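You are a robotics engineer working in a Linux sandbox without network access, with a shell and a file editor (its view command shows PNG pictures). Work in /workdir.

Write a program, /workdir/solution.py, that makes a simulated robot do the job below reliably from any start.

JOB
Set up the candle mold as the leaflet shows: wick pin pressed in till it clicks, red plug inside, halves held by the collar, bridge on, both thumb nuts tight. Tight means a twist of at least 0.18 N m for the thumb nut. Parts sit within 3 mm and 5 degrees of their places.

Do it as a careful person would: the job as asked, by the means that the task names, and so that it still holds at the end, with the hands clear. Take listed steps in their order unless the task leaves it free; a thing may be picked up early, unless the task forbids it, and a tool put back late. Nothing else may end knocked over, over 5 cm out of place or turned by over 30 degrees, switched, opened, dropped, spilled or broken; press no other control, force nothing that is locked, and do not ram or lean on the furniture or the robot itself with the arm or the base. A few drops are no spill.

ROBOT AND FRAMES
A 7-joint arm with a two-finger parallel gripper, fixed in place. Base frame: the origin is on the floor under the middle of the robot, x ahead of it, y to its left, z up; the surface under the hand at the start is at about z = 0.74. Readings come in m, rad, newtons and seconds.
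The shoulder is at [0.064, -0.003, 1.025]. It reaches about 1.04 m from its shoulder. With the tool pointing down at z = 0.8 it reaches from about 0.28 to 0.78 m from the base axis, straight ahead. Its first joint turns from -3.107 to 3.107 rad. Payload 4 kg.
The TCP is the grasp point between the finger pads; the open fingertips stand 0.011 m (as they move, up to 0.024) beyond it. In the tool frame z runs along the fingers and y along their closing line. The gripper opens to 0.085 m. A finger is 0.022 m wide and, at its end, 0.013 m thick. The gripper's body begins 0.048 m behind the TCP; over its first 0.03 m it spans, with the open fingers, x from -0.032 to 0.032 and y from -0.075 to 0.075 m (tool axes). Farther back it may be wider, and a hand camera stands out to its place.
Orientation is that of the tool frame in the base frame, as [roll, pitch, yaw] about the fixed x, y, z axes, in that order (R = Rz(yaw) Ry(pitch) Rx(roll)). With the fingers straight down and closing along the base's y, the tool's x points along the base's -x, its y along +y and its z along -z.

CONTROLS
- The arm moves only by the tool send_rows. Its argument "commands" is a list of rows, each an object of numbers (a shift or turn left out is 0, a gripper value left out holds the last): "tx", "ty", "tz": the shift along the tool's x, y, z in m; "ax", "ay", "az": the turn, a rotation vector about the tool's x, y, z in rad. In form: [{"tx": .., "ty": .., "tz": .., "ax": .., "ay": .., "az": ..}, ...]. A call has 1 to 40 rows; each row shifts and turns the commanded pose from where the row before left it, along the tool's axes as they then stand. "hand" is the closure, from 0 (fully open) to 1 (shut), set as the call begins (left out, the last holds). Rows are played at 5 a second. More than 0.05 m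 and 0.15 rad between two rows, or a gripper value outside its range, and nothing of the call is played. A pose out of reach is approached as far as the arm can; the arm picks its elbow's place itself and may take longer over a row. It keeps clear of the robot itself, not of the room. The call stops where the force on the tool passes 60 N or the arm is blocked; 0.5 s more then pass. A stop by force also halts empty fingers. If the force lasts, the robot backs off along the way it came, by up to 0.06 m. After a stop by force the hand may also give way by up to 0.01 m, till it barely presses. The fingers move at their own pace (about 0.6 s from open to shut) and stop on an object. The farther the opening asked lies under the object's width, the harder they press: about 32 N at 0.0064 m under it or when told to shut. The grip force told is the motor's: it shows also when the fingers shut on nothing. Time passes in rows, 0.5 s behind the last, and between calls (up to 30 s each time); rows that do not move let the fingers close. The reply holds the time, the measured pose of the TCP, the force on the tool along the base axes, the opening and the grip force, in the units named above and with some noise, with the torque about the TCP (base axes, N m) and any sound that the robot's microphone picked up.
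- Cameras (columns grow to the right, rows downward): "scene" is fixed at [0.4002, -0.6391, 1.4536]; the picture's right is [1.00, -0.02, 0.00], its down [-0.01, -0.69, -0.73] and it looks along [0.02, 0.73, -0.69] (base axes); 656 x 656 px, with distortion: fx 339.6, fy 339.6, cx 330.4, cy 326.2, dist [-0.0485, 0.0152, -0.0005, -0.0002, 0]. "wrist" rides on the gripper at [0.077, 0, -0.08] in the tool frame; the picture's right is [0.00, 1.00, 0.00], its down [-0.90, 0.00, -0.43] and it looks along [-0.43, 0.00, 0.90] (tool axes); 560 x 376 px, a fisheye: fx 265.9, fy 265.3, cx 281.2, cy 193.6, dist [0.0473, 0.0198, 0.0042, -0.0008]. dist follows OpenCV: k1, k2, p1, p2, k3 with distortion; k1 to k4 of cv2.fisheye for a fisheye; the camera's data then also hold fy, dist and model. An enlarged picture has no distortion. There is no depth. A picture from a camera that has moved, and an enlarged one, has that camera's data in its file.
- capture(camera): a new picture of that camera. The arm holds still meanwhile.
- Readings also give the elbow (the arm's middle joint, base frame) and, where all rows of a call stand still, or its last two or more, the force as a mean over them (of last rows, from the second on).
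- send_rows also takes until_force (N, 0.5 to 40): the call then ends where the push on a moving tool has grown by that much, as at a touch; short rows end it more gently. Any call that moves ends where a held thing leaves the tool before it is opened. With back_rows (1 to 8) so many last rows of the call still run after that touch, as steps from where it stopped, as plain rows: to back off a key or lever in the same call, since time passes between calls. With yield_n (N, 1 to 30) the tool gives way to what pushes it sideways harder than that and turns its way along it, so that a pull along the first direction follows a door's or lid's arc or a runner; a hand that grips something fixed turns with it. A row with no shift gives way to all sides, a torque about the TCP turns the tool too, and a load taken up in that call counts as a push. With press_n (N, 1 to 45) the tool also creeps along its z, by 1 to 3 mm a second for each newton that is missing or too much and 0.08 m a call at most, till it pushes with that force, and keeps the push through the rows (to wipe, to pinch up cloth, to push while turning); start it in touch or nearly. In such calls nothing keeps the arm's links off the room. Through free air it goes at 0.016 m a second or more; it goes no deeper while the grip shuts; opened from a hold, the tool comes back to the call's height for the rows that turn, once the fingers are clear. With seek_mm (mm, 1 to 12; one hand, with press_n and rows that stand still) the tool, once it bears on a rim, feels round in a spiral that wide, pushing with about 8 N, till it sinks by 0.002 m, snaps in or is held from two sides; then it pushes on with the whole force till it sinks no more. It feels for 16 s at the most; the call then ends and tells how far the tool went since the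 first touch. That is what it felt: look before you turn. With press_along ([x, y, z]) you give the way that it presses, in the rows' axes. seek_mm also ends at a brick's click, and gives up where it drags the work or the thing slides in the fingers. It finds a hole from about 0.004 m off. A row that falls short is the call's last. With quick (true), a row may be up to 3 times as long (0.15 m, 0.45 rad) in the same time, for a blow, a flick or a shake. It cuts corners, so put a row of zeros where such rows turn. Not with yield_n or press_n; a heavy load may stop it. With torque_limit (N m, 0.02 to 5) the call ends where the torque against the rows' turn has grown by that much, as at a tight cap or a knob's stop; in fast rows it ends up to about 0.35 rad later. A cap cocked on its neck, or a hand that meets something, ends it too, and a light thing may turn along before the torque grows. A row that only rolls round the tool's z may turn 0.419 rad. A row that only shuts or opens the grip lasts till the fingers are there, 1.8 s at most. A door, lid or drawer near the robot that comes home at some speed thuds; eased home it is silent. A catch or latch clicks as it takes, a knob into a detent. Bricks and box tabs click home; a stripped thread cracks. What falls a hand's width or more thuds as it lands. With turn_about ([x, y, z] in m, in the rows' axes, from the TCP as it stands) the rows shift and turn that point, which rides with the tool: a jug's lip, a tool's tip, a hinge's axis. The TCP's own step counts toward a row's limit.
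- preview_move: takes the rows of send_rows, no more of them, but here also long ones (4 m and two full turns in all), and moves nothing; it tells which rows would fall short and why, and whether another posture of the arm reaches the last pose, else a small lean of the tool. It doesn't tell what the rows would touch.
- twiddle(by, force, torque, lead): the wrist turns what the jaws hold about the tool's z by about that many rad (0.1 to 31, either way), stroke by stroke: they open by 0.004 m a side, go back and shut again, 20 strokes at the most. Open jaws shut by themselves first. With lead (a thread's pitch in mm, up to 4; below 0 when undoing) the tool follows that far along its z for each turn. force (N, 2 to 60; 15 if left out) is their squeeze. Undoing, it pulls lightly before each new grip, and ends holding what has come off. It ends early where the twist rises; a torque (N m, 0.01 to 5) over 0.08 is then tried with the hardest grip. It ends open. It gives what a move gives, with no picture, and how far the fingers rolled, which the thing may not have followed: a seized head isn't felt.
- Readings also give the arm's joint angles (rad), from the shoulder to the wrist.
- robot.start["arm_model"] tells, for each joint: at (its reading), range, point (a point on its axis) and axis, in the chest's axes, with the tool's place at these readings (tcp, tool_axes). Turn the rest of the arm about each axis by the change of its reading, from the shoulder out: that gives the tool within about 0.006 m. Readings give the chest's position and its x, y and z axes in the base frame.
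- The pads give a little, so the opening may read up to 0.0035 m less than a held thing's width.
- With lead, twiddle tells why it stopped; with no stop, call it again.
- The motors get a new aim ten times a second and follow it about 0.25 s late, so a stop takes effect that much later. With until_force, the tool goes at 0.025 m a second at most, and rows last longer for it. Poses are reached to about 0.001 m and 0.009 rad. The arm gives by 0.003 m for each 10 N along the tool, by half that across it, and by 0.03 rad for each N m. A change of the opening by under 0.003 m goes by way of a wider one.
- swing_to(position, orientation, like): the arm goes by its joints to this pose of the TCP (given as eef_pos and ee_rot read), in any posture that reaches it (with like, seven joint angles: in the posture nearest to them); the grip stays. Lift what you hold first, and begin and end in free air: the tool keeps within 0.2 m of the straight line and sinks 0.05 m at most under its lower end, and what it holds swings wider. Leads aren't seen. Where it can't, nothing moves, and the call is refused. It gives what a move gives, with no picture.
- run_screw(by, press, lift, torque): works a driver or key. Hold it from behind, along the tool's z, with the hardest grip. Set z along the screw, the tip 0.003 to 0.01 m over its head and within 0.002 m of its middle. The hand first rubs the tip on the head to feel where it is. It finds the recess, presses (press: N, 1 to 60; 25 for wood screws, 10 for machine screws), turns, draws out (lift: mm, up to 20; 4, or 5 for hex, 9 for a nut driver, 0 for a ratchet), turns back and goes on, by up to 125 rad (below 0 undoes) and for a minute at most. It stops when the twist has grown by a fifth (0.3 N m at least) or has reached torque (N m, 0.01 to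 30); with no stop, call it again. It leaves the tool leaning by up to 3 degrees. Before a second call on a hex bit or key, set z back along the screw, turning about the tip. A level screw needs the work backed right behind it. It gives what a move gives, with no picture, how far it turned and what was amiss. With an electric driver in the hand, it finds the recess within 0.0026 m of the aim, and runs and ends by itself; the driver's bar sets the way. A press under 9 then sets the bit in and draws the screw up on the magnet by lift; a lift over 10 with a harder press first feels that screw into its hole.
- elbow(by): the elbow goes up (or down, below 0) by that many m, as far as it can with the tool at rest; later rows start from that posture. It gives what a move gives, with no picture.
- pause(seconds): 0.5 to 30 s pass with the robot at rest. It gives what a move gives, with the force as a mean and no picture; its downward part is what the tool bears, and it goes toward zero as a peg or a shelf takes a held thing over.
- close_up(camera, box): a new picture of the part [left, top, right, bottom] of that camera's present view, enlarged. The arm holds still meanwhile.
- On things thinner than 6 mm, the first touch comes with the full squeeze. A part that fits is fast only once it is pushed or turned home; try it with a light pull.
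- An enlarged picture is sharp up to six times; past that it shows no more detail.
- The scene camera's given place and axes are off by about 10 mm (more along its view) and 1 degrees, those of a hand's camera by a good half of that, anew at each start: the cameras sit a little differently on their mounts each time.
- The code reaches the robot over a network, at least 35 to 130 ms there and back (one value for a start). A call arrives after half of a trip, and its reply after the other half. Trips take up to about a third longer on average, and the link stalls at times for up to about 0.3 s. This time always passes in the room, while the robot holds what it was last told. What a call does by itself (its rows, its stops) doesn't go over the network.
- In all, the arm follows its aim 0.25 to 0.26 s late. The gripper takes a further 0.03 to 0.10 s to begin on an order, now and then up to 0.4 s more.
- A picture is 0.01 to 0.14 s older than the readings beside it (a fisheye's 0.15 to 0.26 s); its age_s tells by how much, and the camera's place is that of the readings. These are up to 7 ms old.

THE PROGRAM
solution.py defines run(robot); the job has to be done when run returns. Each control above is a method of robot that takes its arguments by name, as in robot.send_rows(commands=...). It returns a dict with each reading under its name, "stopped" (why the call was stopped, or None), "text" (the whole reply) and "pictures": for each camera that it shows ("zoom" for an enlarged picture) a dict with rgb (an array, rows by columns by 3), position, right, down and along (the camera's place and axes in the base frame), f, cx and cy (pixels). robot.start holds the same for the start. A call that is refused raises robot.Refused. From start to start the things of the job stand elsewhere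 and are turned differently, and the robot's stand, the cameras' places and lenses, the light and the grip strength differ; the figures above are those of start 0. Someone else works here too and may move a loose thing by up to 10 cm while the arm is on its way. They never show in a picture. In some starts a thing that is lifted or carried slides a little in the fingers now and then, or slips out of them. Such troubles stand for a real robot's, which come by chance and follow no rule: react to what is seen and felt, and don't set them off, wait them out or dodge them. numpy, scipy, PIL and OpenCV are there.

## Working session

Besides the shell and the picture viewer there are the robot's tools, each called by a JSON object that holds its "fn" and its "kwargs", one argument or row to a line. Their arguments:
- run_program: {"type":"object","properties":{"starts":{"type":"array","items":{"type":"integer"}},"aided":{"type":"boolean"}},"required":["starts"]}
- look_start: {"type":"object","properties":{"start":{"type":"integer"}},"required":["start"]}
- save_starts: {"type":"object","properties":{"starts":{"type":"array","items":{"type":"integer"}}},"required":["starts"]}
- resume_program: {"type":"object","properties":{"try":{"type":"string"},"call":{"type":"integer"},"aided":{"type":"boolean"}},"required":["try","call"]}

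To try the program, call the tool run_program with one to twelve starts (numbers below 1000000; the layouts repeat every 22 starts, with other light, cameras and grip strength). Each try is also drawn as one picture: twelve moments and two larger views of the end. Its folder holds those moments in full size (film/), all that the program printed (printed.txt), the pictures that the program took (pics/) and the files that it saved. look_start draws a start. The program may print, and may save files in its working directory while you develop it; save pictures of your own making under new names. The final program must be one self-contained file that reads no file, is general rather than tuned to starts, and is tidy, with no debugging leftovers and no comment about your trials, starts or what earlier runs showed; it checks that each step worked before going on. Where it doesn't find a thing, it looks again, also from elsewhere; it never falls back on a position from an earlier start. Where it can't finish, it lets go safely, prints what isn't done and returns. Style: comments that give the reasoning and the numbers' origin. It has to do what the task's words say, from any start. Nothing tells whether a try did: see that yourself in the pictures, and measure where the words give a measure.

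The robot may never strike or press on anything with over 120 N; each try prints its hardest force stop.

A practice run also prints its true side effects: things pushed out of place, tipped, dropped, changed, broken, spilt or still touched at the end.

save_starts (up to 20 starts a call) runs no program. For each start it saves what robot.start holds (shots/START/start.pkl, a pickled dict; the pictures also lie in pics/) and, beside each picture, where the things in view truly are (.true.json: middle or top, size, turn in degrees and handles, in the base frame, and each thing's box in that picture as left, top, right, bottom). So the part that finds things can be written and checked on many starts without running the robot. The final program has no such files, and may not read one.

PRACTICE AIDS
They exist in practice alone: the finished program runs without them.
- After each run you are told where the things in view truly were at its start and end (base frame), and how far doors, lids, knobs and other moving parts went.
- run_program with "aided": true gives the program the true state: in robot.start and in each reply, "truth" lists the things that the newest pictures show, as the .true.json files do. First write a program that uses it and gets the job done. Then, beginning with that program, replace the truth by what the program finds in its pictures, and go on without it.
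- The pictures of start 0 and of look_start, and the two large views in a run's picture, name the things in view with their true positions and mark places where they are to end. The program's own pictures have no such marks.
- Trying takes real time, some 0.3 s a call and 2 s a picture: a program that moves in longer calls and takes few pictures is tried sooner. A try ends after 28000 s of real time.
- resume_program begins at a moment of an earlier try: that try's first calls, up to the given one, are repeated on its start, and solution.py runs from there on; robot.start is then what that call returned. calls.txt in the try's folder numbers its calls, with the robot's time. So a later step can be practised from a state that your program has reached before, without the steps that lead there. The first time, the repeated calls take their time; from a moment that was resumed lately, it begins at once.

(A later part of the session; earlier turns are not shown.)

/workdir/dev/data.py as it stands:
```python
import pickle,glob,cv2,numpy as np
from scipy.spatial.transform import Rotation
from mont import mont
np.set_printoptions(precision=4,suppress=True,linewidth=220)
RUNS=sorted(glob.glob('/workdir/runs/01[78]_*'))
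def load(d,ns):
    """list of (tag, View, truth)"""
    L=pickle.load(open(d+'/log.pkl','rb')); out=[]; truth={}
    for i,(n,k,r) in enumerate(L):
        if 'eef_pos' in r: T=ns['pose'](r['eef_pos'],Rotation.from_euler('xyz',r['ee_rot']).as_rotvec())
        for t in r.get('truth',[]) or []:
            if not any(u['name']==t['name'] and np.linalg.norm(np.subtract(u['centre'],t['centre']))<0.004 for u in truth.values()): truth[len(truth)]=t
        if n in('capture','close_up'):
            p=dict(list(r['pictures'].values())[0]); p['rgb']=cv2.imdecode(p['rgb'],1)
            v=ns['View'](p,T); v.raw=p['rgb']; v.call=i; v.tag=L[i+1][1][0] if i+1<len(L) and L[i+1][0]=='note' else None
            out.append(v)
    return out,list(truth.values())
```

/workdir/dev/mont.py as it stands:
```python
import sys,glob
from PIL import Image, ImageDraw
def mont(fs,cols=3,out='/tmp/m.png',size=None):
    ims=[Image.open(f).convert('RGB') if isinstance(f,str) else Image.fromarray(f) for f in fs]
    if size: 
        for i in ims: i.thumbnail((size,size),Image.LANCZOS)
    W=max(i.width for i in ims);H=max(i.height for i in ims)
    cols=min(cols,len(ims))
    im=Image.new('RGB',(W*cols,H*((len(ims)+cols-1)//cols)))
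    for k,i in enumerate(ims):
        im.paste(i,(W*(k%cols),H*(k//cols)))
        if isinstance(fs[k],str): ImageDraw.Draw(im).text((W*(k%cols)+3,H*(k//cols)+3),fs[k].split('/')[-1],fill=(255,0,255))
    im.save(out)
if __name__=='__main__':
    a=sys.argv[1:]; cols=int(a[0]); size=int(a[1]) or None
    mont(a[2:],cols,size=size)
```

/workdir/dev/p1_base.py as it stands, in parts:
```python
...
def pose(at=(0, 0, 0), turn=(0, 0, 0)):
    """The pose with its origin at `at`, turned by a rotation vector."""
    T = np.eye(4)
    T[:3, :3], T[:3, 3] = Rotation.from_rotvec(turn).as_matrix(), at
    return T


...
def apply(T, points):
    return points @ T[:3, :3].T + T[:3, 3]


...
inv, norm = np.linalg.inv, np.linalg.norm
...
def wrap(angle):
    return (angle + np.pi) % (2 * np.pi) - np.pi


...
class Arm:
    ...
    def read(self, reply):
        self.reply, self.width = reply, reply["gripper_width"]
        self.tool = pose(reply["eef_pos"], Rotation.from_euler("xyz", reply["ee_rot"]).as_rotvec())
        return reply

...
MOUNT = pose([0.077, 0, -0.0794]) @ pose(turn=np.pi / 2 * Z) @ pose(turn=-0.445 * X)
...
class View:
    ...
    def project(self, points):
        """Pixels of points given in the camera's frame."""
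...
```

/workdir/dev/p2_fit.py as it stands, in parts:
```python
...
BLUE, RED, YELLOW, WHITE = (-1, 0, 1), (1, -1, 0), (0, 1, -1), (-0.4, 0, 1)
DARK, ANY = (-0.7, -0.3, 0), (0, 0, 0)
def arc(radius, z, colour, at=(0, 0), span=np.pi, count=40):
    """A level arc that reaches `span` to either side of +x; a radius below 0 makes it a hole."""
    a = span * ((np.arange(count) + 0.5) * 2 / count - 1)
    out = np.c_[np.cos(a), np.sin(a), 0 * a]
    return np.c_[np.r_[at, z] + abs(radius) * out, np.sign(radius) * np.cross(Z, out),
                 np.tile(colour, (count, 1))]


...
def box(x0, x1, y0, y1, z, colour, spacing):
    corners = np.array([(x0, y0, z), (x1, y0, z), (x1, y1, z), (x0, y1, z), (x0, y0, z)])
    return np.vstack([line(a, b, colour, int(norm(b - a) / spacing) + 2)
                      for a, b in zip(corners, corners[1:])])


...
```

View /tmp/m1.png

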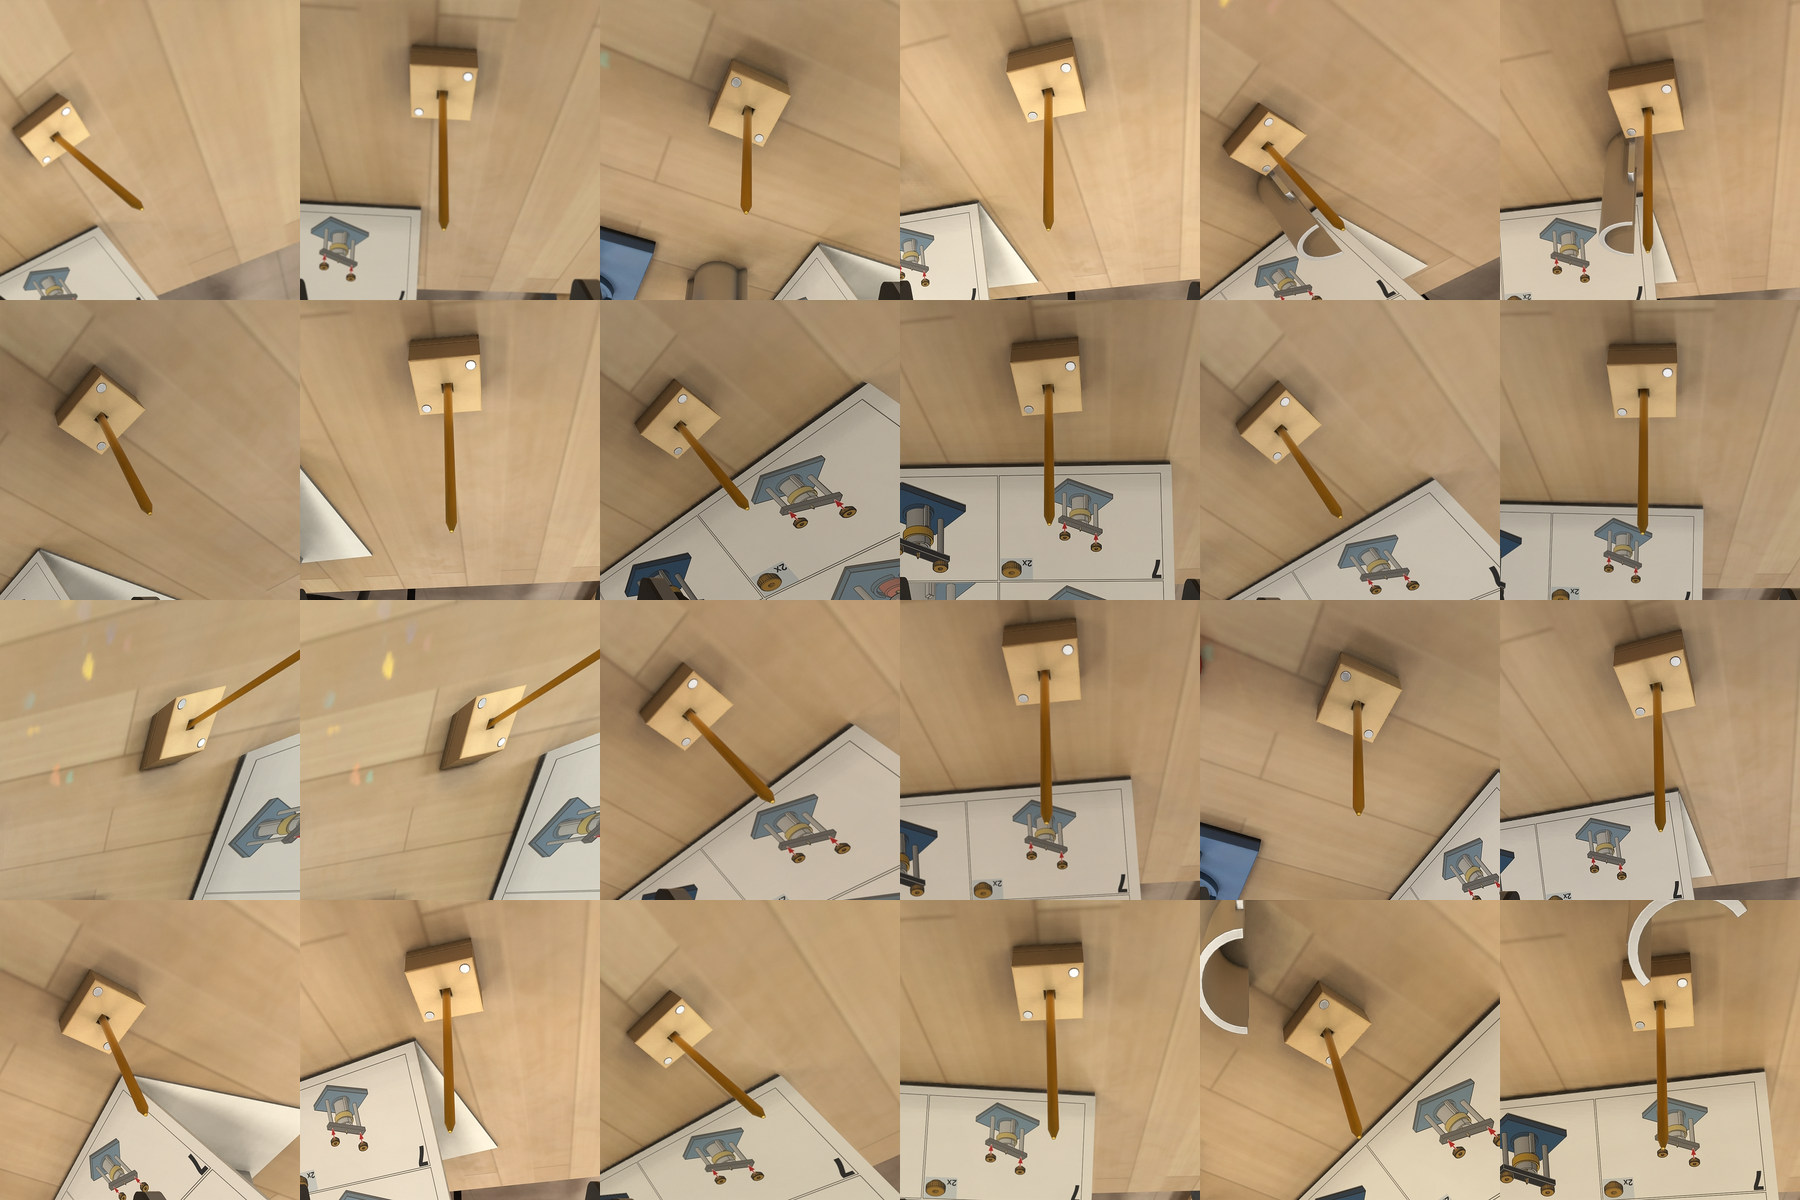

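View /tmp/m.png

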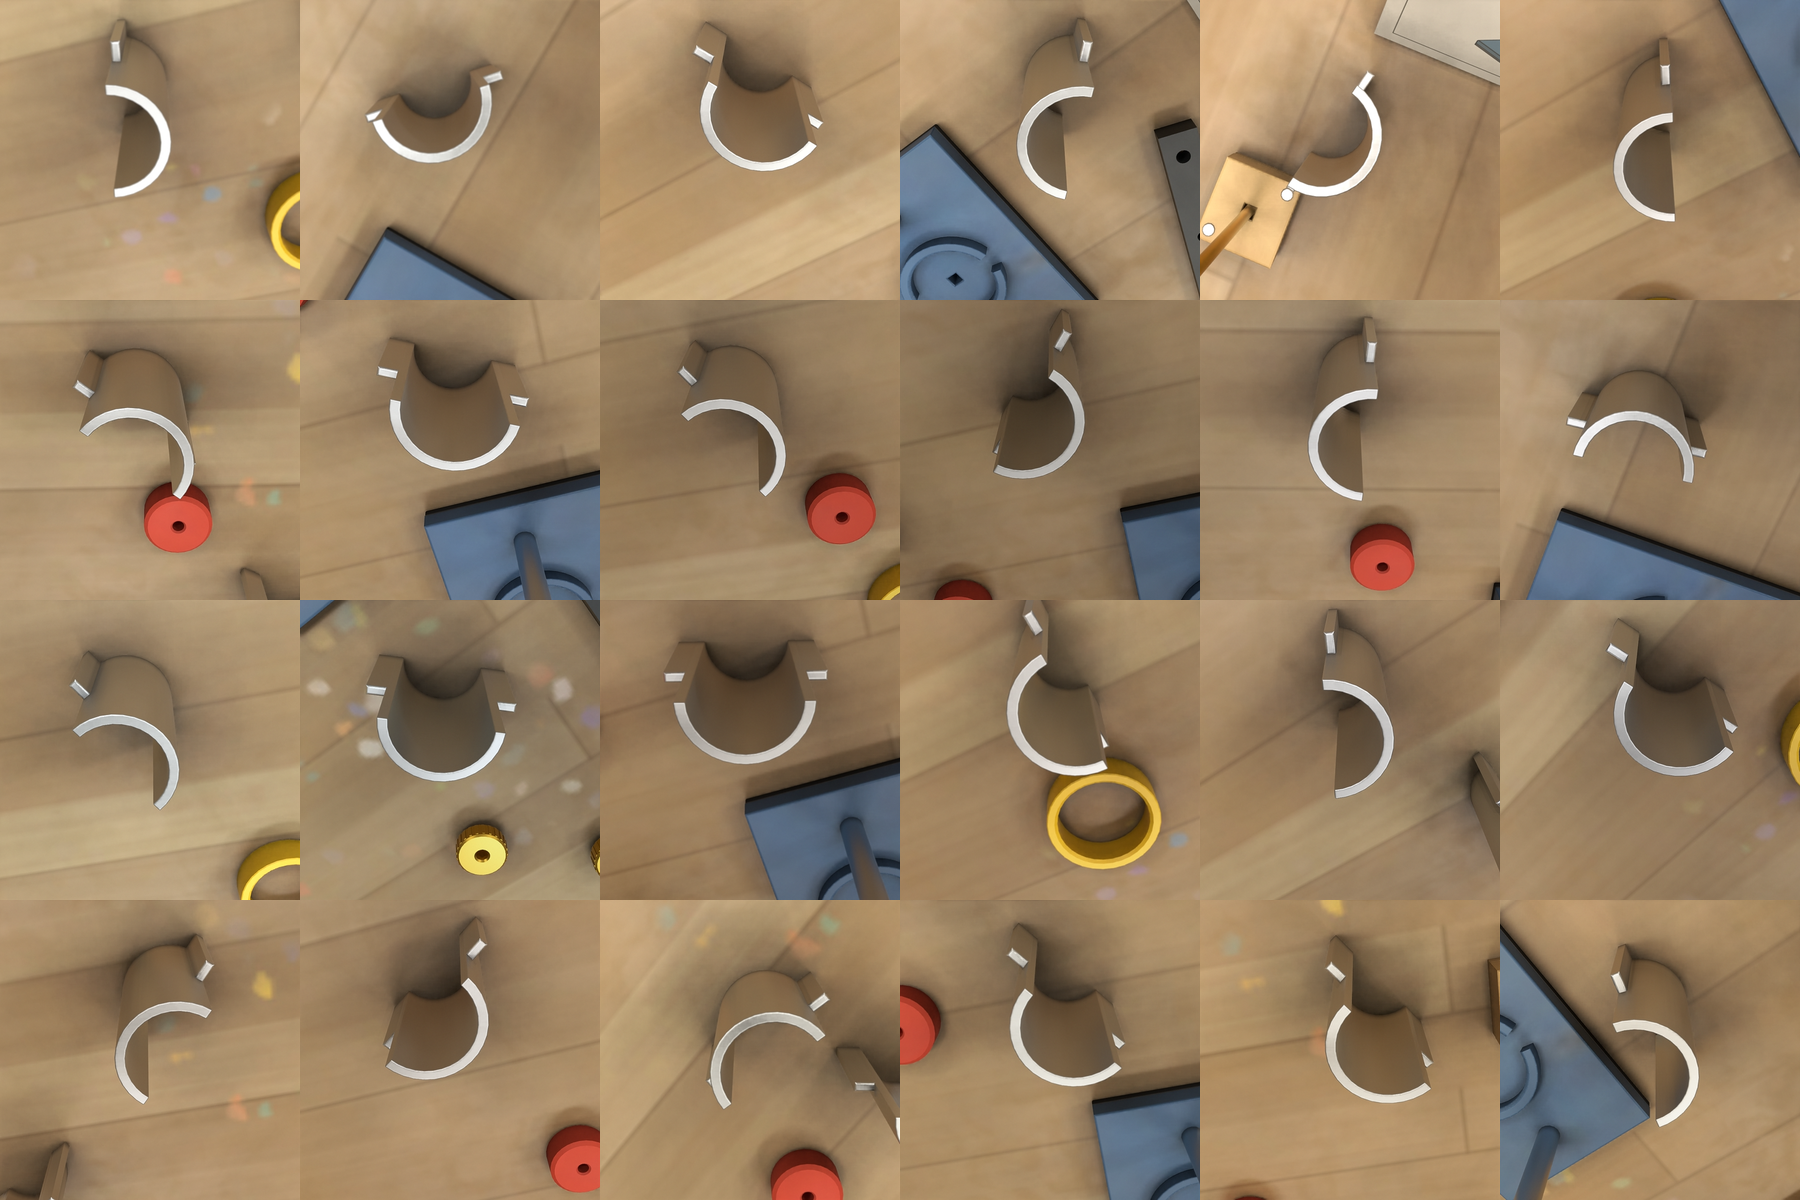

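```bash
cd /workdir/dev; cat > t5.py <<'E'
from data import *
import sys,time
exec(open('p1_base.py').read()); exec(open('p2_fit.py').read())
CAL=pickle.load(open('calib.pkl','rb'))
TABLE=0.74; CELL=0.0015
BRASS=(0.3,0,-1)
def search(views, edges, yaws, centre, half, count=1, eps=0.06):
    ticks=[np.arange(-h,h,CELL)+c for c,h in zip(centre,half)]
    gx,gy=np.meshgrid(*ticks)
    score=np.zeros((len(yaws),*gx.shape),np.float32)
    R=int(norm(edges[:,:2],axis=1).max()/CELL)+2
    for layer in np.unique(edges[:,[2,6,7,8]],axis=0):
        field=np.zeros(gx.shape,np.complex64); seen=np.zeros(gx.shape,np.float32)
        for v in views:
            px=v.project(apply(inv(v.cam),np.dstack([gx,gy,0*gx+TABLE+layer[0]]))).astype(np.float32)
            tone=np.log(v.rgb+10)@np.float32(layer[1:])
            u,w=px[...,0],px[...,1]
            clear=(u>3)&(u<556)&(w>3)&(w<np.where(abs(u-280)<80,330,245))
            flat=cv2.remap(tone,px,None,cv2.INTER_LINEAR)
            g=cv2.Sobel(flat,-1,1,0)+1j*cv2.Sobel(flat,-1,0,1)
            field+=clear*g/np.hypot(abs(g),8*eps); seen+=clear
        field/=seen+0.25
        E=edges[(edges[:,[2,6,7,8]]==layer).all(1)]
        for i,yaw in enumerate(yaws):
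            at=(E[:,0]+1j*E[:,1])*np.exp(1j*yaw)/CELL; n=1j*(E[:,3]+1j*E[:,4])*np.exp(1j*yaw)
            K=np.zeros((2*R+1,2*R+1),np.complex64); np.add.at(K,(np.rint(at.imag).astype(int)+R,np.rint(at.real).astype(int)+R),n/len(edges))
            score[i]+=cv2.filter2D(field.real.copy(),-1,K.real.copy())+cv2.filter2D(field.imag.copy(),-1,K.imag.copy())
    best=score.max(0); out=[]
    for _ in range(count):
        r,c=np.unravel_index(best.argmax(),best.shape)
        out.append((best[r,c],gx[r,c],gy[r,c],yaws[score[:,r,c].argmax()]))
        best[np.hypot(gx-gx[r,c],gy-gy[r,c])<0.025]=-1
    return out
P={'mold plug':(np.vstack([arc(.0184,.0154,RED),arc(-.0031,.0165,RED,count=8)]),[0]),
 'mold collar':(np.vstack([arc(.029,.0175,YELLOW),arc(-.0235,.0175,YELLOW)]),[0]),
 'thumb nut':(np.vstack([arc(.014,.015,YELLOW),arc(-.004,.015,(.5,.5,0),count=12)]),[0]),
 'wick bridge':(box(-.066,.066,-.01,.01,.012,DARK,.003),np.radians(np.arange(0,180,3))),
 'mold half':(np.vstack([arc(.0229,.08,WHITE,span=np.pi/2),arc(-.0192,.08,WHITE,span=np.pi/2)]),np.radians(np.arange(0,360,10))),
 'wick pin':(np.vstack([arc(.003,z,BRASS,count=12) for z in (.035,.055,.075,.095,.11)]),[0]),
 'mold foot':(box(-.05,.05,-.075,.075,.016,BLUE,.004),np.radians(np.arange(0,180,3))),
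}
if __name__=='__main__':
 for name in sys.argv[1:]:
  print(name)
  for d in RUNS:
    if d.endswith('25'): continue
    V,T=load(d,globals()); x=CAL[d,'eef'][0]
    for v in V: v.cam=v.tool@MOUNT@pose(x[4:7],x[7:10])
    S=[v for v in V if v.tag in('survey','first')]
    tr=[t for t in T if t['name']==name]; t0=time.time()
    res=search(S,*P[name],(0.65,0.12),(0.33,0.55),len(tr)+2)
    s=''
    for sc,px,py,yaw in res:
        def c(t):
            a=np.radians(t['yaw']); return np.array(t['centre'][:2])-(0.0115*np.array([np.cos(a),np.sin(a)]) if 'half' in name else 0)
        e=[norm(c(t)-[px,py]) for t in tr]
        near=min(T,key=lambda t:norm(np.array(t['centre'][:2])-[px,py]))['name']
        s+=' | %.2f '%sc+('%.1fmm %4d'%(min(e)*1e3,np.degrees(wrap(yaw-np.radians(tr[np.argmin(e)]['yaw'])))) if min(e)<0.01 else near[:12])
    print(d[14:],s,'%.1fs'%(time.time()-t0))
E
python3 t5.py 'mold plug' 'mold collar' 'thumb nut' 'wick bridge' > /tmp/a.txt & python3 t5.py 'mold half' 'wick pin' 'mold foot' > /tmp/b.txt; wait; cat /tmp/a.txt /tmp/b.txt
```

```text
mold plug
017_start1  | 0.51 4.7mm -135 | 0.23 clay bird | 0.21 totem foot 1.0s
017_start12  | 0.56 2.5mm -154 | 0.22 clay bird | 0.19 leaflet 0.7s
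017_start4  | 0.52 2.8mm -128 | 0.24 clay bird | 0.23 leaflet 0.7s
017_start7  | 0.52 4.0mm -123 | 0.26 leaflet | 0.24 clay bird 0.7s
018_start22  | 0.51 3.6mm -171 | 0.23 clay bird | 0.23 clay bird 0.7s
018_start24  | 0.56 3.2mm   -4 | 0.24 clay bird | 0.21 leaflet 1.0s
018_start27  | 0.55 3.2mm   -2 | 0.24 clay bird | 0.20 leaflet 0.9s
018_start28  | 0.56 3.9mm -171 | 0.25 leaflet | 0.22 clay bird 1.1s
018_start30  | 0.50 3.0mm   24 | 0.27 leaflet | 0.23 clay bird 1.0s
018_start31  | 0.52 2.5mm   59 | 0.25 clay bird | 0.21 leaflet 0.9s
018_start32  | 0.52 2.9mm  -18 | 0.26 mold half | 0.22 clay bird 0.9s
018_start33  | 0.56 3.9mm  -29 | 0.23 clay bird | 0.20 wick bridge 0.8s
018_start35  | 0.57 3.2mm -102 | 0.27 leaflet | 0.23 clay bird 0.9s
018_start36  | 0.59 2.7mm  -18 | 0.28 wick bridge | 0.22 clay bird 0.9s
018_start37  | 0.52 3.4mm   57 | 0.26 leaflet | 0.21 clay bird 0.8s
mold collar
017_start1  | 0.31 3.8mm   99 | 0.20 clay wheel b | 0.14 clay bird 0.5s
017_start12  | 0.43 6.1mm   54 | 0.18 clay wheel b | 0.12 clay bowl be 0.6s
017_start4  | 0.42 5.4mm   15 | 0.18 clay wheel b | 0.15 clay bird 0.5s
017_start7  | 0.41 3.6mm  101 | 0.21 clay wheel b | 0.13 clay ball be 0.5s
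018_start22  | 0.37 2.8mm -116 | 0.20 clay wheel b | 0.16 clay bird 0.4s
018_start24  | 0.35 2.5mm   86 | 0.21 clay wheel b | 0.13 leaflet 0.5s
018_start27  | 0.38 4.7mm   13 | 0.17 clay wheel b | 0.17 clay bird 0.5s
018_start28  | 0.41 5.9mm -102 | 0.17 clay wheel b | 0.12 clay bowl be 0.5s
018_start30  | 0.42 4.3mm  -29 | 0.19 clay wheel b | 0.14 clay bird 0.5s
018_start31  | 0.37 4.5mm   77 | 0.19 clay wheel b | 0.15 clay bird 0.5s
018_start32  | 0.39 3.6mm -109 | 0.21 clay wheel b | 0.14 clay bird 0.5s
018_start33  | 0.38 4.5mm  -15 | 0.21 clay wheel b | 0.16 clay bird 0.6s
018_start35  | 0.56 5.4mm -173 | 0.18 clay wheel b | 0.14 clay ball be 0.6s
018_start36  | 0.50 5.6mm   42 | 0.19 clay wheel b | 0.15 clay bird 0.5s
018_start37  | 0.37 5.7mm   15 | 0.19 clay wheel b | 0.15 clay bird 0.5s
thumb nut
017_start1  | 0.75 1.8mm  -91 | 0.68 1.5mm -124 | 0.39 clay ball be | 0.34 clay bird 0.9s
017_start12  | 0.70 1.5mm  150 | 0.68 3.0mm  -93 | 0.35 clay bird | 0.32 mold collar 0.9s
017_start4  | 0.73 2.5mm  -31 | 0.71 2.7mm   80 | 0.38 clay ball be | 0.38 clay bird 1.2s
017_start7  | 0.72 2.7mm  147 | 0.68 3.0mm   72 | 0.42 clay ball be | 0.36 clay bird 1.1s
018_start22  | 0.76 2.1mm  170 | 0.71 3.5mm   24 | 0.41 clay ball be | 0.36 clay bird 0.9s
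018_start24  | 0.77 2.0mm   89 | 0.77 2.1mm   38 | 0.43 clay ball be | 0.34 clay bird 0.9s
018_start27  | 0.74 2.5mm  -40 | 0.72 2.1mm  -11 | 0.39 clay ball be | 0.33 clay bird 0.9s
018_start28  | 0.71 2.5mm -151 | 0.60 2.5mm -121 | 0.36 clay bird | 0.35 mold collar 0.9s
018_start30  | 0.69 2.5mm -174 | 0.48 2.5mm   13 | 0.40 clay bird | 0.40 clay ball be 0.9s
018_start31  | 0.67 1.8mm   55 | 0.63 3.0mm   63 | 0.39 clay ball be | 0.38 clay bird 0.8s
018_start32  | 0.75 2.5mm  132 | 0.66 3.5mm  -38 | 0.43 clay ball be | 0.36 clay bird 0.8s
018_start33  | 0.74 2.1mm   66 | 0.57 1.4mm  137 | 0.41 clay ball be | 0.36 clay bird 0.8s
018_start35  | 0.75 1.6mm   15 | 0.64 3.8mm   99 | 0.43 clay ball be | 0.36 clay bird 0.8s
018_start36  | 0.71 1.1mm -133 | 0.63 2.5mm -128 | 0.43 clay ball be | 0.36 clay ball be 0.9s
018_start37  | 0.63 1.6mm  -83 | 0.61 3.2mm -159 | 0.41 clay ball be | 0.38 clay bird 0.8s
wick bridge
017_start1  | 0.57 9.9mm -179 | 0.43 wick bridge | 0.43 wick bridge 8.7s
017_start12  | 0.70 wick pin | 0.69 wick pin | 0.69 wick pin 7.1s
017_start4  | 0.51 7.3mm    0 | 0.41 leaflet | 0.40 leaflet 7.5s
017_start7  | 0.45 5.6mm   -2 | 0.42 mold foot | 0.41 clay wheel b 7.6s
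018_start22  | 0.47 6.5mm    0 | 0.44 mold foot | 0.40 mold foot 8.3s
018_start24  | 0.45 3.5mm    0 | 0.42 totem foot | 0.41 mold foot 7.9s
018_start27  | 0.54 3.4mm    1 | 0.45 mold foot | 0.42 leaflet 7.6s
018_start28  | 0.72 mold plug | 0.72 mold plug | 0.72 mold plug 7.0s
018_start30  | 0.55 mold half | 0.55 mold half | 0.55 mold half 7.4s
018_start31  | 0.52 6.0mm    0 | 0.46 mold foot | 0.42 mold foot 7.4s
018_start32  | 0.47 9.2mm -178 | 0.41 clay bowl be | 0.40 mold foot 7.8s
018_start33  | 0.48 4.9mm  179 | 0.42 mold foot | 0.41 clay bowl be 8.8s
018_start35  | 0.59 6.3mm    0 | 0.41 wick bridge | 0.41 leaflet 7.3s
018_start36  | 0.50 5.1mm -179 | 0.42 mold foot | 0.41 clay wheel b 7.6s
018_start37  | 0.43 mold foot | 0.43 9.0mm    2 | 0.40 leaflet 7.1s
mold half
017_start1  | 0.80 1.5mm   -9 | 0.73 1.5mm    1 | 0.25 leaflet | 0.25 leaflet 3.6s
017_start12  | 0.87 1.1mm    3 | 0.81 0.3mm    0 | 0.28 clay bird | 0.27 leaflet 3.6s
017_start4  | 0.87 1.1mm   -2 | 0.72 0.8mm   -6 | 0.33 clay barrel  | 0.31 leaflet 4.2s
017_start7  | 0.85 0.9mm   -1 | 0.79 0.3mm    0 | 0.31 leaflet | 0.27 clay bird 4.6s
018_start22  | 0.89 0.9mm    0 | 0.84 0.9mm    3 | 0.25 clay bird | 0.25 mold half 3.7s
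018_start24  | 0.84 0.7mm    6 | 0.82 0.7mm    2 | 0.30 leaflet | 0.29 leaflet 4.3s
018_start27  | 0.87 1.1mm   -3 | 0.82 0.3mm   -3 | 0.29 leaflet | 0.26 leaflet 4.2s
018_start28  | 0.88 0.7mm   -1 | 0.88 1.1mm    2 | 0.33 leaflet | 0.28 leaflet 4.2s
018_start30  | 0.86 1.3mm   -3 | 0.77 1.2mm    2 | 0.29 leaflet | 0.29 leaflet 3.7s
018_start31  | 0.82 0.2mm   -7 | 0.81 1.1mm    3 | 0.31 leaflet | 0.30 leaflet 4.6s
018_start32  | 0.82 1.6mm   -4 | 0.80 1.5mm   -3 | 0.26 clay bird | 0.25 leaflet 3.6s
018_start33  | 0.85 0.1mm   -2 | 0.79 0.8mm    4 | 0.33 leaflet | 0.29 wick bridge 4.2s
018_start35  | 0.83 1.1mm    0 | 0.81 0.6mm    0 | 0.40 mold collar | 0.35 leaflet 3.4s
018_start36  | 0.81 1.4mm    0 | 0.79 0.9mm    2 | 0.26 leaflet | 0.25 clay bird 4.0s
018_start37  | 0.81 0.9mm   -4 | 0.78 0.6mm    2 | 0.29 leaflet | 0.27 clay barrel  3.9s
wick pin
017_start1  | 0.49 1.1mm -180 | 0.27 leaflet | 0.23 wick pin 1.8s
017_start12  | 0.58 1.1mm -180 | 0.30 clay bird | 0.26 clay bird 1.5s
017_start4  | 0.52 1.5mm -180 | 0.33 mold collar | 0.30 mold plug 1.8s
017_start7  | 0.57 0.7mm -180 | 0.33 clay bird | 0.29 mold collar 1.6s
018_start22  | 0.54 1.1mm -180 | 0.27 leaflet | 0.27 mold half 1.6s
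018_start24  | 0.53 0.7mm -180 | 0.26 clay bird | 0.25 wick pin 1.6s
018_start27  | 0.53 1.4mm -180 | 0.33 leaflet | 0.29 leaflet 1.9s
018_start28  | 0.56 0.7mm -180 | 0.32 clay bird | 0.30 leaflet 1.7s
018_start30  | 0.53 1.6mm -180 | 0.29 clay bird | 0.25 clay bowl be 1.6s
018_start31  | 0.54 1.4mm -180 | 0.28 mold plug | 0.26 leaflet 1.6s
018_start32  | 0.56 2.5mm -180 | 0.33 clay bird | 0.26 wick pin 1.6s
018_start33  | 0.55 1.1mm -180 | 0.30 clay bird | 0.27 leaflet 1.5s
018_start35  | 0.54 0.5mm -180 | 0.30 clay bird | 0.26 mold collar 1.6s
018_start36  | 0.55 0.7mm -180 | 0.30 clay bird | 0.21 wick bridge 1.6s
018_start37  | 0.54 1.0mm -180 | 0.31 leaflet | 0.27 mold plug 1.7s
mold foot
017_start1  | 0.74 2.5mm   90 | 0.39 mold foot | 0.37 mold foot 5.8s
017_start12  | 0.81 0.5mm   90 | 0.42 mold foot | 0.40 mold foot 4.7s
017_start4  | 0.75 1.8mm   90 | 0.41 mold foot | 0.38 mold foot 4.9s
017_start7  | 0.77 1.6mm   90 | 0.41 mold foot | 0.37 mold foot 5.0s
018_start22  | 0.79 1.8mm   90 | 0.43 mold foot | 0.40 mold foot 5.6s
018_start24  | 0.78 2.1mm   90 | 0.43 mold foot | 0.39 mold foot 5.2s
018_start27  | 0.73 1.8mm   90 | 0.40 mold foot | 0.37 mold foot 5.8s
018_start28  | 0.81 0.5mm   90 | 0.42 mold foot | 0.41 mold foot 5.1s
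018_start30  | 0.79 1.1mm   90 | 0.43 mold foot | 0.40 mold foot 5.0s
018_start31  | 0.74 2.2mm   90 | 0.40 mold foot | 0.37 mold foot 5.2s
018_start32  | 0.83 0.7mm   90 | 0.43 mold foot | 0.42 mold foot 4.8s
018_start33  | 0.78 0.5mm   90 | 0.42 mold foot | 0.39 mold foot 4.9s
018_start35  | 0.81 1.1mm   90 | 0.44 mold foot | 0.39 mold foot 5.1s
018_start36  | 0.76 0.5mm   90 | 0.40 mold foot | 0.37 mold foot 5.3s
018_start37  | 0.77 1.4mm   90 | 0.40 mold foot | 0.37 mold foot 4.7s
```

```bash
cd /workdir/dev; python3 - <<'E'
s=open('t5.py').read()
a=s.index('def search'); b=s.index("    best=score.max")
s=s[:a]+'''def search(views, edges, yaws, centre, half, count=1):
    ticks=[np.arange(-h,h,CELL)+c for c,h in zip(centre,half)]
    gx,gy=np.meshgrid(*ticks)
    score=np.zeros((len(yaws),*gx.shape),np.float32)
    R=int(norm(edges[:,:2],axis=1).max()/CELL)+5
    for layer in np.unique(edges[:,[2,6,7,8]],axis=0):
        field=np.zeros(gx.shape,np.float32); seen=np.zeros(gx.shape,np.float32)
        for v in views:
            px=v.project(apply(inv(v.cam),np.dstack([gx,gy,0*gx+TABLE+layer[0]]))).astype(np.float32)
            tone=np.log(v.rgb+10)@np.float32(layer[1:])
            tone=np.clip((tone-np.median(tone[:240,140:420]))/0.4,0,1)
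            u,w=px[...,0],px[...,1]
            clear=(u>3)&(u<556)&(w>3)&(w<np.where(abs(u-280)<60,315,235))
            field+=clear*cv2.remap(tone,px,None,cv2.INTER_LINEAR); seen+=clear
        field=(field/(seen+0.1))**2
        E=edges[(edges[:,[2,6,7,8]]==layer).all(1)]
        for i,yaw in enumerate(yaws):
            K=np.zeros((2*R+1,2*R+1),np.float32)
            for depth in (0.0018,-0.004):
                at=(E[:,0]+1j*E[:,1]+depth*1j*(E[:,3]+1j*E[:,4]))*np.exp(1j*yaw)/CELL
                np.add.at(K,(np.rint(at.imag).astype(int)+R,np.rint(at.real).astype(int)+R),np.sign(depth)/len(edges))
            score[i]+=cv2.filter2D(field,-1,K)
'''+s[b:]
s=s.replace("arc(-.004,.015,(.5,.5,0),count=12)","").replace(",arc(-.0031,.0165,RED,count=8)","").replace("np.arange(0,180,3)","np.arange(0,180,4)").replace("arc(.003,z,BRASS","arc(.0025,z,BRASS")
open('t5.py','w').write(s)
E
python3 t5.py 'mold plug' 'mold collar' 'thumb nut' 'wick bridge' > /tmp/a.txt & python3 t5.py 'mold half' 'wick pin' 'mold foot' > /tmp/b.txt; wait; cat /tmp/a.txt /tmp/b.txt | cut -c5-
```

```text
 plug
start1  | 0.80 2.1mm -135 | 0.17 totem foot | 0.11 clay bird 0.6s
start12  | 0.90 0.5mm -154 | 0.21 clay bird | 0.08 clay bird 0.4s
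start4  | 0.86 0.7mm -128 | 0.16 clay bird | 0.07 leaflet 0.4s
start7  | 0.82 0.7mm -123 | 0.15 clay bird | 0.10 clay bird 0.3s
start22  | 0.92 1.1mm -171 | 0.15 clay bird | 0.10 clay bird 0.3s
start24  | 0.87 1.6mm   -4 | 0.15 clay bird | 0.09 clay bird 0.3s
start27  | 0.86 0.7mm   -2 | 0.14 clay bird | 0.11 clay bird 0.4s
start28  | 0.89 1.0mm -171 | 0.21 clay bird | 0.08 clay bird 0.3s
start30  | 0.91 0.5mm   24 | 0.17 clay bird | 0.07 clay bird 0.4s
start31  | 0.85 0.5mm   59 | 0.19 leaflet | 0.17 leaflet 0.4s
start32  | 0.90 0.5mm  -18 | 0.14 clay bird | 0.07 clay barrel  0.3s
start33  | 0.91 1.0mm  -29 | 0.16 clay bird | 0.08 totem foot 0.4s
start35  | 0.91 1.1mm -102 | 0.16 clay bird | 0.07 clay bird 0.3s
start36  | 0.88 0.7mm  -18 | 0.14 clay bird | 0.07 totem foot 0.4s
start37  | 0.86 1.5mm   57 | 0.14 clay bird | 0.10 clay bird 0.4s
 collar
start1  | 0.56 2.0mm   99 | 0.13 clay bird | 0.11 clay ball be 0.3s
start12  | 0.53 1.6mm   54 | 0.14 clay bird | 0.09 mold collar 0.4s
start4  | 0.61 2.1mm   15 | 0.14 clay bird | 0.12 clay ball be 0.3s
start7  | 0.76 0.5mm  101 | 0.14 clay ball be | 0.13 clay bird 0.3s
start22  | 0.71 0.7mm -116 | 0.14 clay bird | 0.12 clay ball be 0.4s
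start24  | 0.77 1.0mm   86 | 0.13 clay ball be | 0.11 clay bird 0.3s
start27  | 0.77 1.5mm   13 | 0.14 clay bird | 0.12 clay bird 0.4s
start28  | 0.65 1.1mm -102 | 0.14 clay bird | 0.10 mold collar 0.3s
start30  | 0.70 0.7mm  -29 | 0.14 clay bird | 0.12 clay ball be 0.4s
start31  | 0.69 1.1mm   77 | 0.13 clay ball be | 0.13 clay bird 0.3s
start32  | 0.63 1.6mm -109 | 0.14 clay bird | 0.13 clay ball be 0.3s
start33  | 0.72 2.1mm  -15 | 0.13 clay ball be | 0.13 clay bird 0.4s
start35  | 0.72 1.5mm -173 | 0.14 clay ball be | 0.12 clay bird 0.4s
start36  | 0.72 2.7mm   42 | 0.18 leaflet | 0.15 leaflet 0.3s
start37  | 0.56 1.8mm   15 | 0.15 clay bird | 0.12 clay ball be 0.4s
b nut
start1  | 0.81 1.8mm  -91 | 0.68 1.5mm -124 | 0.46 clay bird | 0.40 clay ball be 0.4s
start12  | 0.83 1.5mm  150 | 0.81 1.6mm  -93 | 0.45 clay bird | 0.21 clay bowl be 0.4s
start4  | 0.86 1.1mm  -31 | 0.79 2.7mm   80 | 0.44 clay bird | 0.34 clay ball be 0.3s
start7  | 0.83 1.4mm  147 | 0.71 3.0mm   72 | 0.46 clay bird | 0.40 clay ball be 0.4s
start22  | 0.89 0.7mm  170 | 0.82 2.0mm   24 | 0.46 clay bird | 0.40 clay ball be 0.4s
start24  | 0.90 0.7mm   38 | 0.90 1.6mm   89 | 0.49 clay bird | 0.40 clay ball be 0.4s
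start27  | 0.84 2.7mm  -40 | 0.83 2.1mm  -11 | 0.46 clay bird | 0.35 clay ball be 0.3s
start28  | 0.84 2.5mm -151 | 0.56 1.4mm -121 | 0.46 clay bird | 0.24 mold collar 0.3s
start30  | 0.80 1.1mm -174 | 0.43 2.5mm   13 | 0.43 clay bird | 0.35 clay ball be 0.3s
start31  | 0.77 1.8mm   55 | 0.64 3.0mm   63 | 0.44 clay bird | 0.39 clay ball be 0.3s
start32  | 0.86 2.2mm  132 | 0.72 2.0mm  -38 | 0.45 clay bird | 0.42 clay ball be 0.4s
start33  | 0.78 2.1mm   66 | 0.61 1.4mm  137 | 0.47 clay bird | 0.41 clay ball be 0.3s
start35  | 0.80 2.0mm   99 | 0.76 2.5mm   15 | 0.44 clay bird | 0.40 clay ball be 0.3s
start36  | 0.81 1.1mm -133 | 0.73 2.5mm -128 | 0.52 leaflet | 0.45 clay bird 0.3s
start37  | 0.60 1.6mm  -83 | 0.46 1.8mm -159 | 0.44 clay bird | 0.36 clay ball be 0.3s
 bridge
start1  | 0.58 2.7mm  179 | 0.42 wick bridge | 0.40 wick bridge 1.8s
start12  | 0.74 wick pin | 0.68 wick pin | 0.68 wick pin 1.8s
start4  | 0.57 1.4mm    0 | 0.39 wick bridge | 0.38 mold collar 2.0s
start7  | 0.63 1.1mm    0 | 0.43 wick bridge | 0.42 wick bridge 1.9s
start22  | 0.58 0.7mm   -1 | 0.50 thumb nut | 0.46 mold plug 2.0s
start24  | 0.61 0.5mm    0 | 0.42 wick bridge | 0.42 wick bridge 1.9s
start27  | 0.59 2.1mm    2 | 0.48 mold collar | 0.48 mold collar 1.8s
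start28  | 0.78 wick pin | 0.75 wick pin | 0.74 wick pin 1.8s
start30  | 0.63 0.7mm    0 | 0.48 thumb nut | 0.46 thumb nut 2.2s
start31  | 0.62 1.4mm    0 | 0.44 thumb nut | 0.43 wick bridge 2.2s
start32  | 0.57 1.1mm  179 | 0.39 wick bridge | 0.38 wick bridge 2.2s
start33  | 0.59 0.5mm -180 | 0.42 wick bridge | 0.40 wick bridge 1.8s
start35  | 0.60 1.8mm    0 | 0.40 wick bridge | 0.40 wick bridge 2.0s
start36  | 0.58 3.2mm -180 | 0.40 wick bridge | 0.40 wick bridge 1.8s
start37  | 0.59 1.6mm    0 | 0.42 wick bridge | 0.42 thumb nut 2.0s
 half
start1  | 0.86 1.5mm    0 | 0.59 1.5mm    1 | 0.32 leaflet | 0.26 clay bird 3.6s
start12  | 0.84 1.1mm    3 | 0.72 1.5mm    0 | 0.27 clay bowl be | 0.26 clay barrel  3.3s
start4  | 0.81 1.1mm   -2 | 0.60 0.8mm   -6 | 0.31 leaflet | 0.28 leaflet 3.2s
start7  | 0.75 1.5mm    0 | 0.72 0.9mm   -1 | 0.26 leaflet | 0.26 clay bird 3.3s
start22  | 0.86 0.9mm    0 | 0.64 0.9mm    3 | 0.27 clay bird | 0.27 clay bird 2.6s
start24  | 0.87 0.7mm    6 | 0.78 0.7mm   -6 | 0.26 clay bird | 0.26 clay bird 2.9s
start27  | 0.92 1.1mm   -3 | 0.71 0.3mm   -3 | 0.28 leaflet | 0.27 clay bird 2.7s
start28  | 0.85 1.1mm    2 | 0.79 2.0mm   -1 | 0.28 clay bowl be | 0.26 clay bowl be 2.9s
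start30  | 0.83 0.4mm   -3 | 0.61 1.2mm    2 | 0.28 leaflet | 0.23 leaflet 2.6s
start31  | 0.71 0.2mm    2 | 0.66 1.1mm    3 | 0.24 clay bird | 0.24 leaflet 2.7s
start32  | 0.77 1.6mm    4 | 0.66 1.5mm   -3 | 0.31 leaflet | 0.30 clay bird 2.8s
start33  | 0.87 0.1mm   -2 | 0.66 1.2mm    4 | 0.32 leaflet | 0.32 leaflet 2.8s
start35  | 0.87 0.6mm    0 | 0.78 1.1mm    0 | 0.32 leaflet | 0.32 clay bird 2.9s
start36  | 0.79 0.9mm    2 | 0.77 1.4mm    0 | 0.37 leaflet | 0.28 leaflet 2.8s
start37  | 0.69 0.9mm    5 | 0.64 0.6mm    2 | 0.32 leaflet | 0.27 mold half 3.2s
 pin
start1  | 0.70 2.1mm -180 | 0.27 clay bird | 0.22 leaflet 1.8s
start12  | 0.81 0.7mm -180 | 0.29 clay bird | 0.27 wick pin 1.6s
start4  | 0.72 1.5mm -180 | 0.34 wick pin | 0.29 mold collar 1.6s
start7  | 0.78 0.7mm -180 | 0.31 clay bird | 0.25 mold collar 1.6s
start22  | 0.68 1.1mm -180 | 0.31 clay bird | 0.27 mold half 1.7s
start24  | 0.73 0.7mm -180 | 0.28 clay bird | 0.27 leaflet 1.6s
start27  | 0.75 1.4mm -180 | 0.24 clay bird | 0.23 clay bird 1.7s
start28  | 0.81 0.7mm -180 | 0.32 clay bird | 0.24 clay bird 1.6s
start30  | 0.75 1.0mm -180 | 0.28 mold half | 0.27 clay bird 1.5s
start31  | 0.72 0.7mm -180 | 0.24 leaflet | 0.24 leaflet 1.5s
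start32  | 0.76 2.0mm -180 | 0.32 clay bird | 0.26 clay bird 1.5s
start33  | 0.71 1.1mm -180 | 0.30 clay bird | 0.22 leaflet 1.5s
start35  | 0.77 0.5mm -180 | 0.40 mold collar | 0.30 clay bird 1.5s
start36  | 0.77 0.7mm -180 | 0.24 clay bird | 0.24 leaflet 1.6s
start37  | 0.73 1.0mm -180 | 0.32 mold plug | 0.28 clay bird 1.5s
 foot
start1  | 0.81 0.5mm   90 | 0.42 mold foot | 0.42 mold foot 2.0s
start12  | 0.88 0.5mm   90 | 0.45 mold foot | 0.45 mold foot 1.9s
start4  | 0.83 1.6mm   90 | 0.41 mold foot | 0.40 mold foot 2.0s
start7  | 0.90 0.5mm   90 | 0.45 mold foot | 0.44 mold foot 2.0s
start22  | 0.86 1.0mm   90 | 0.44 mold foot | 0.42 mold foot 2.0s
start24  | 0.87 0.7mm   90 | 0.45 mold foot | 0.44 mold foot 1.9s
start27  | 0.82 1.0mm   90 | 0.42 mold foot | 0.41 mold foot 1.8s
start28  | 0.90 0.5mm   90 | 0.46 mold foot | 0.46 mold foot 1.8s
start30  | 0.86 1.1mm   90 | 0.43 mold foot | 0.43 mold foot 1.8s
start31  | 0.84 1.1mm   90 | 0.43 mold foot | 0.42 mold foot 1.8s
start32  | 0.90 0.7mm   90 | 0.46 mold foot | 0.45 mold foot 1.8s
start33  | 0.88 0.5mm   90 | 0.45 mold foot | 0.44 mold foot 2.3s
start35  | 0.89 0.7mm   90 | 0.45 mold foot | 0.45 mold foot 2.3s
start36  | 0.89 0.5mm   90 | 0.45 mold foot | 0.44 mold foot 2.1s
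start37  | 0.87 1.1mm   90 | 0.43 mold foot | 0.43 mold foot 1.9s
```

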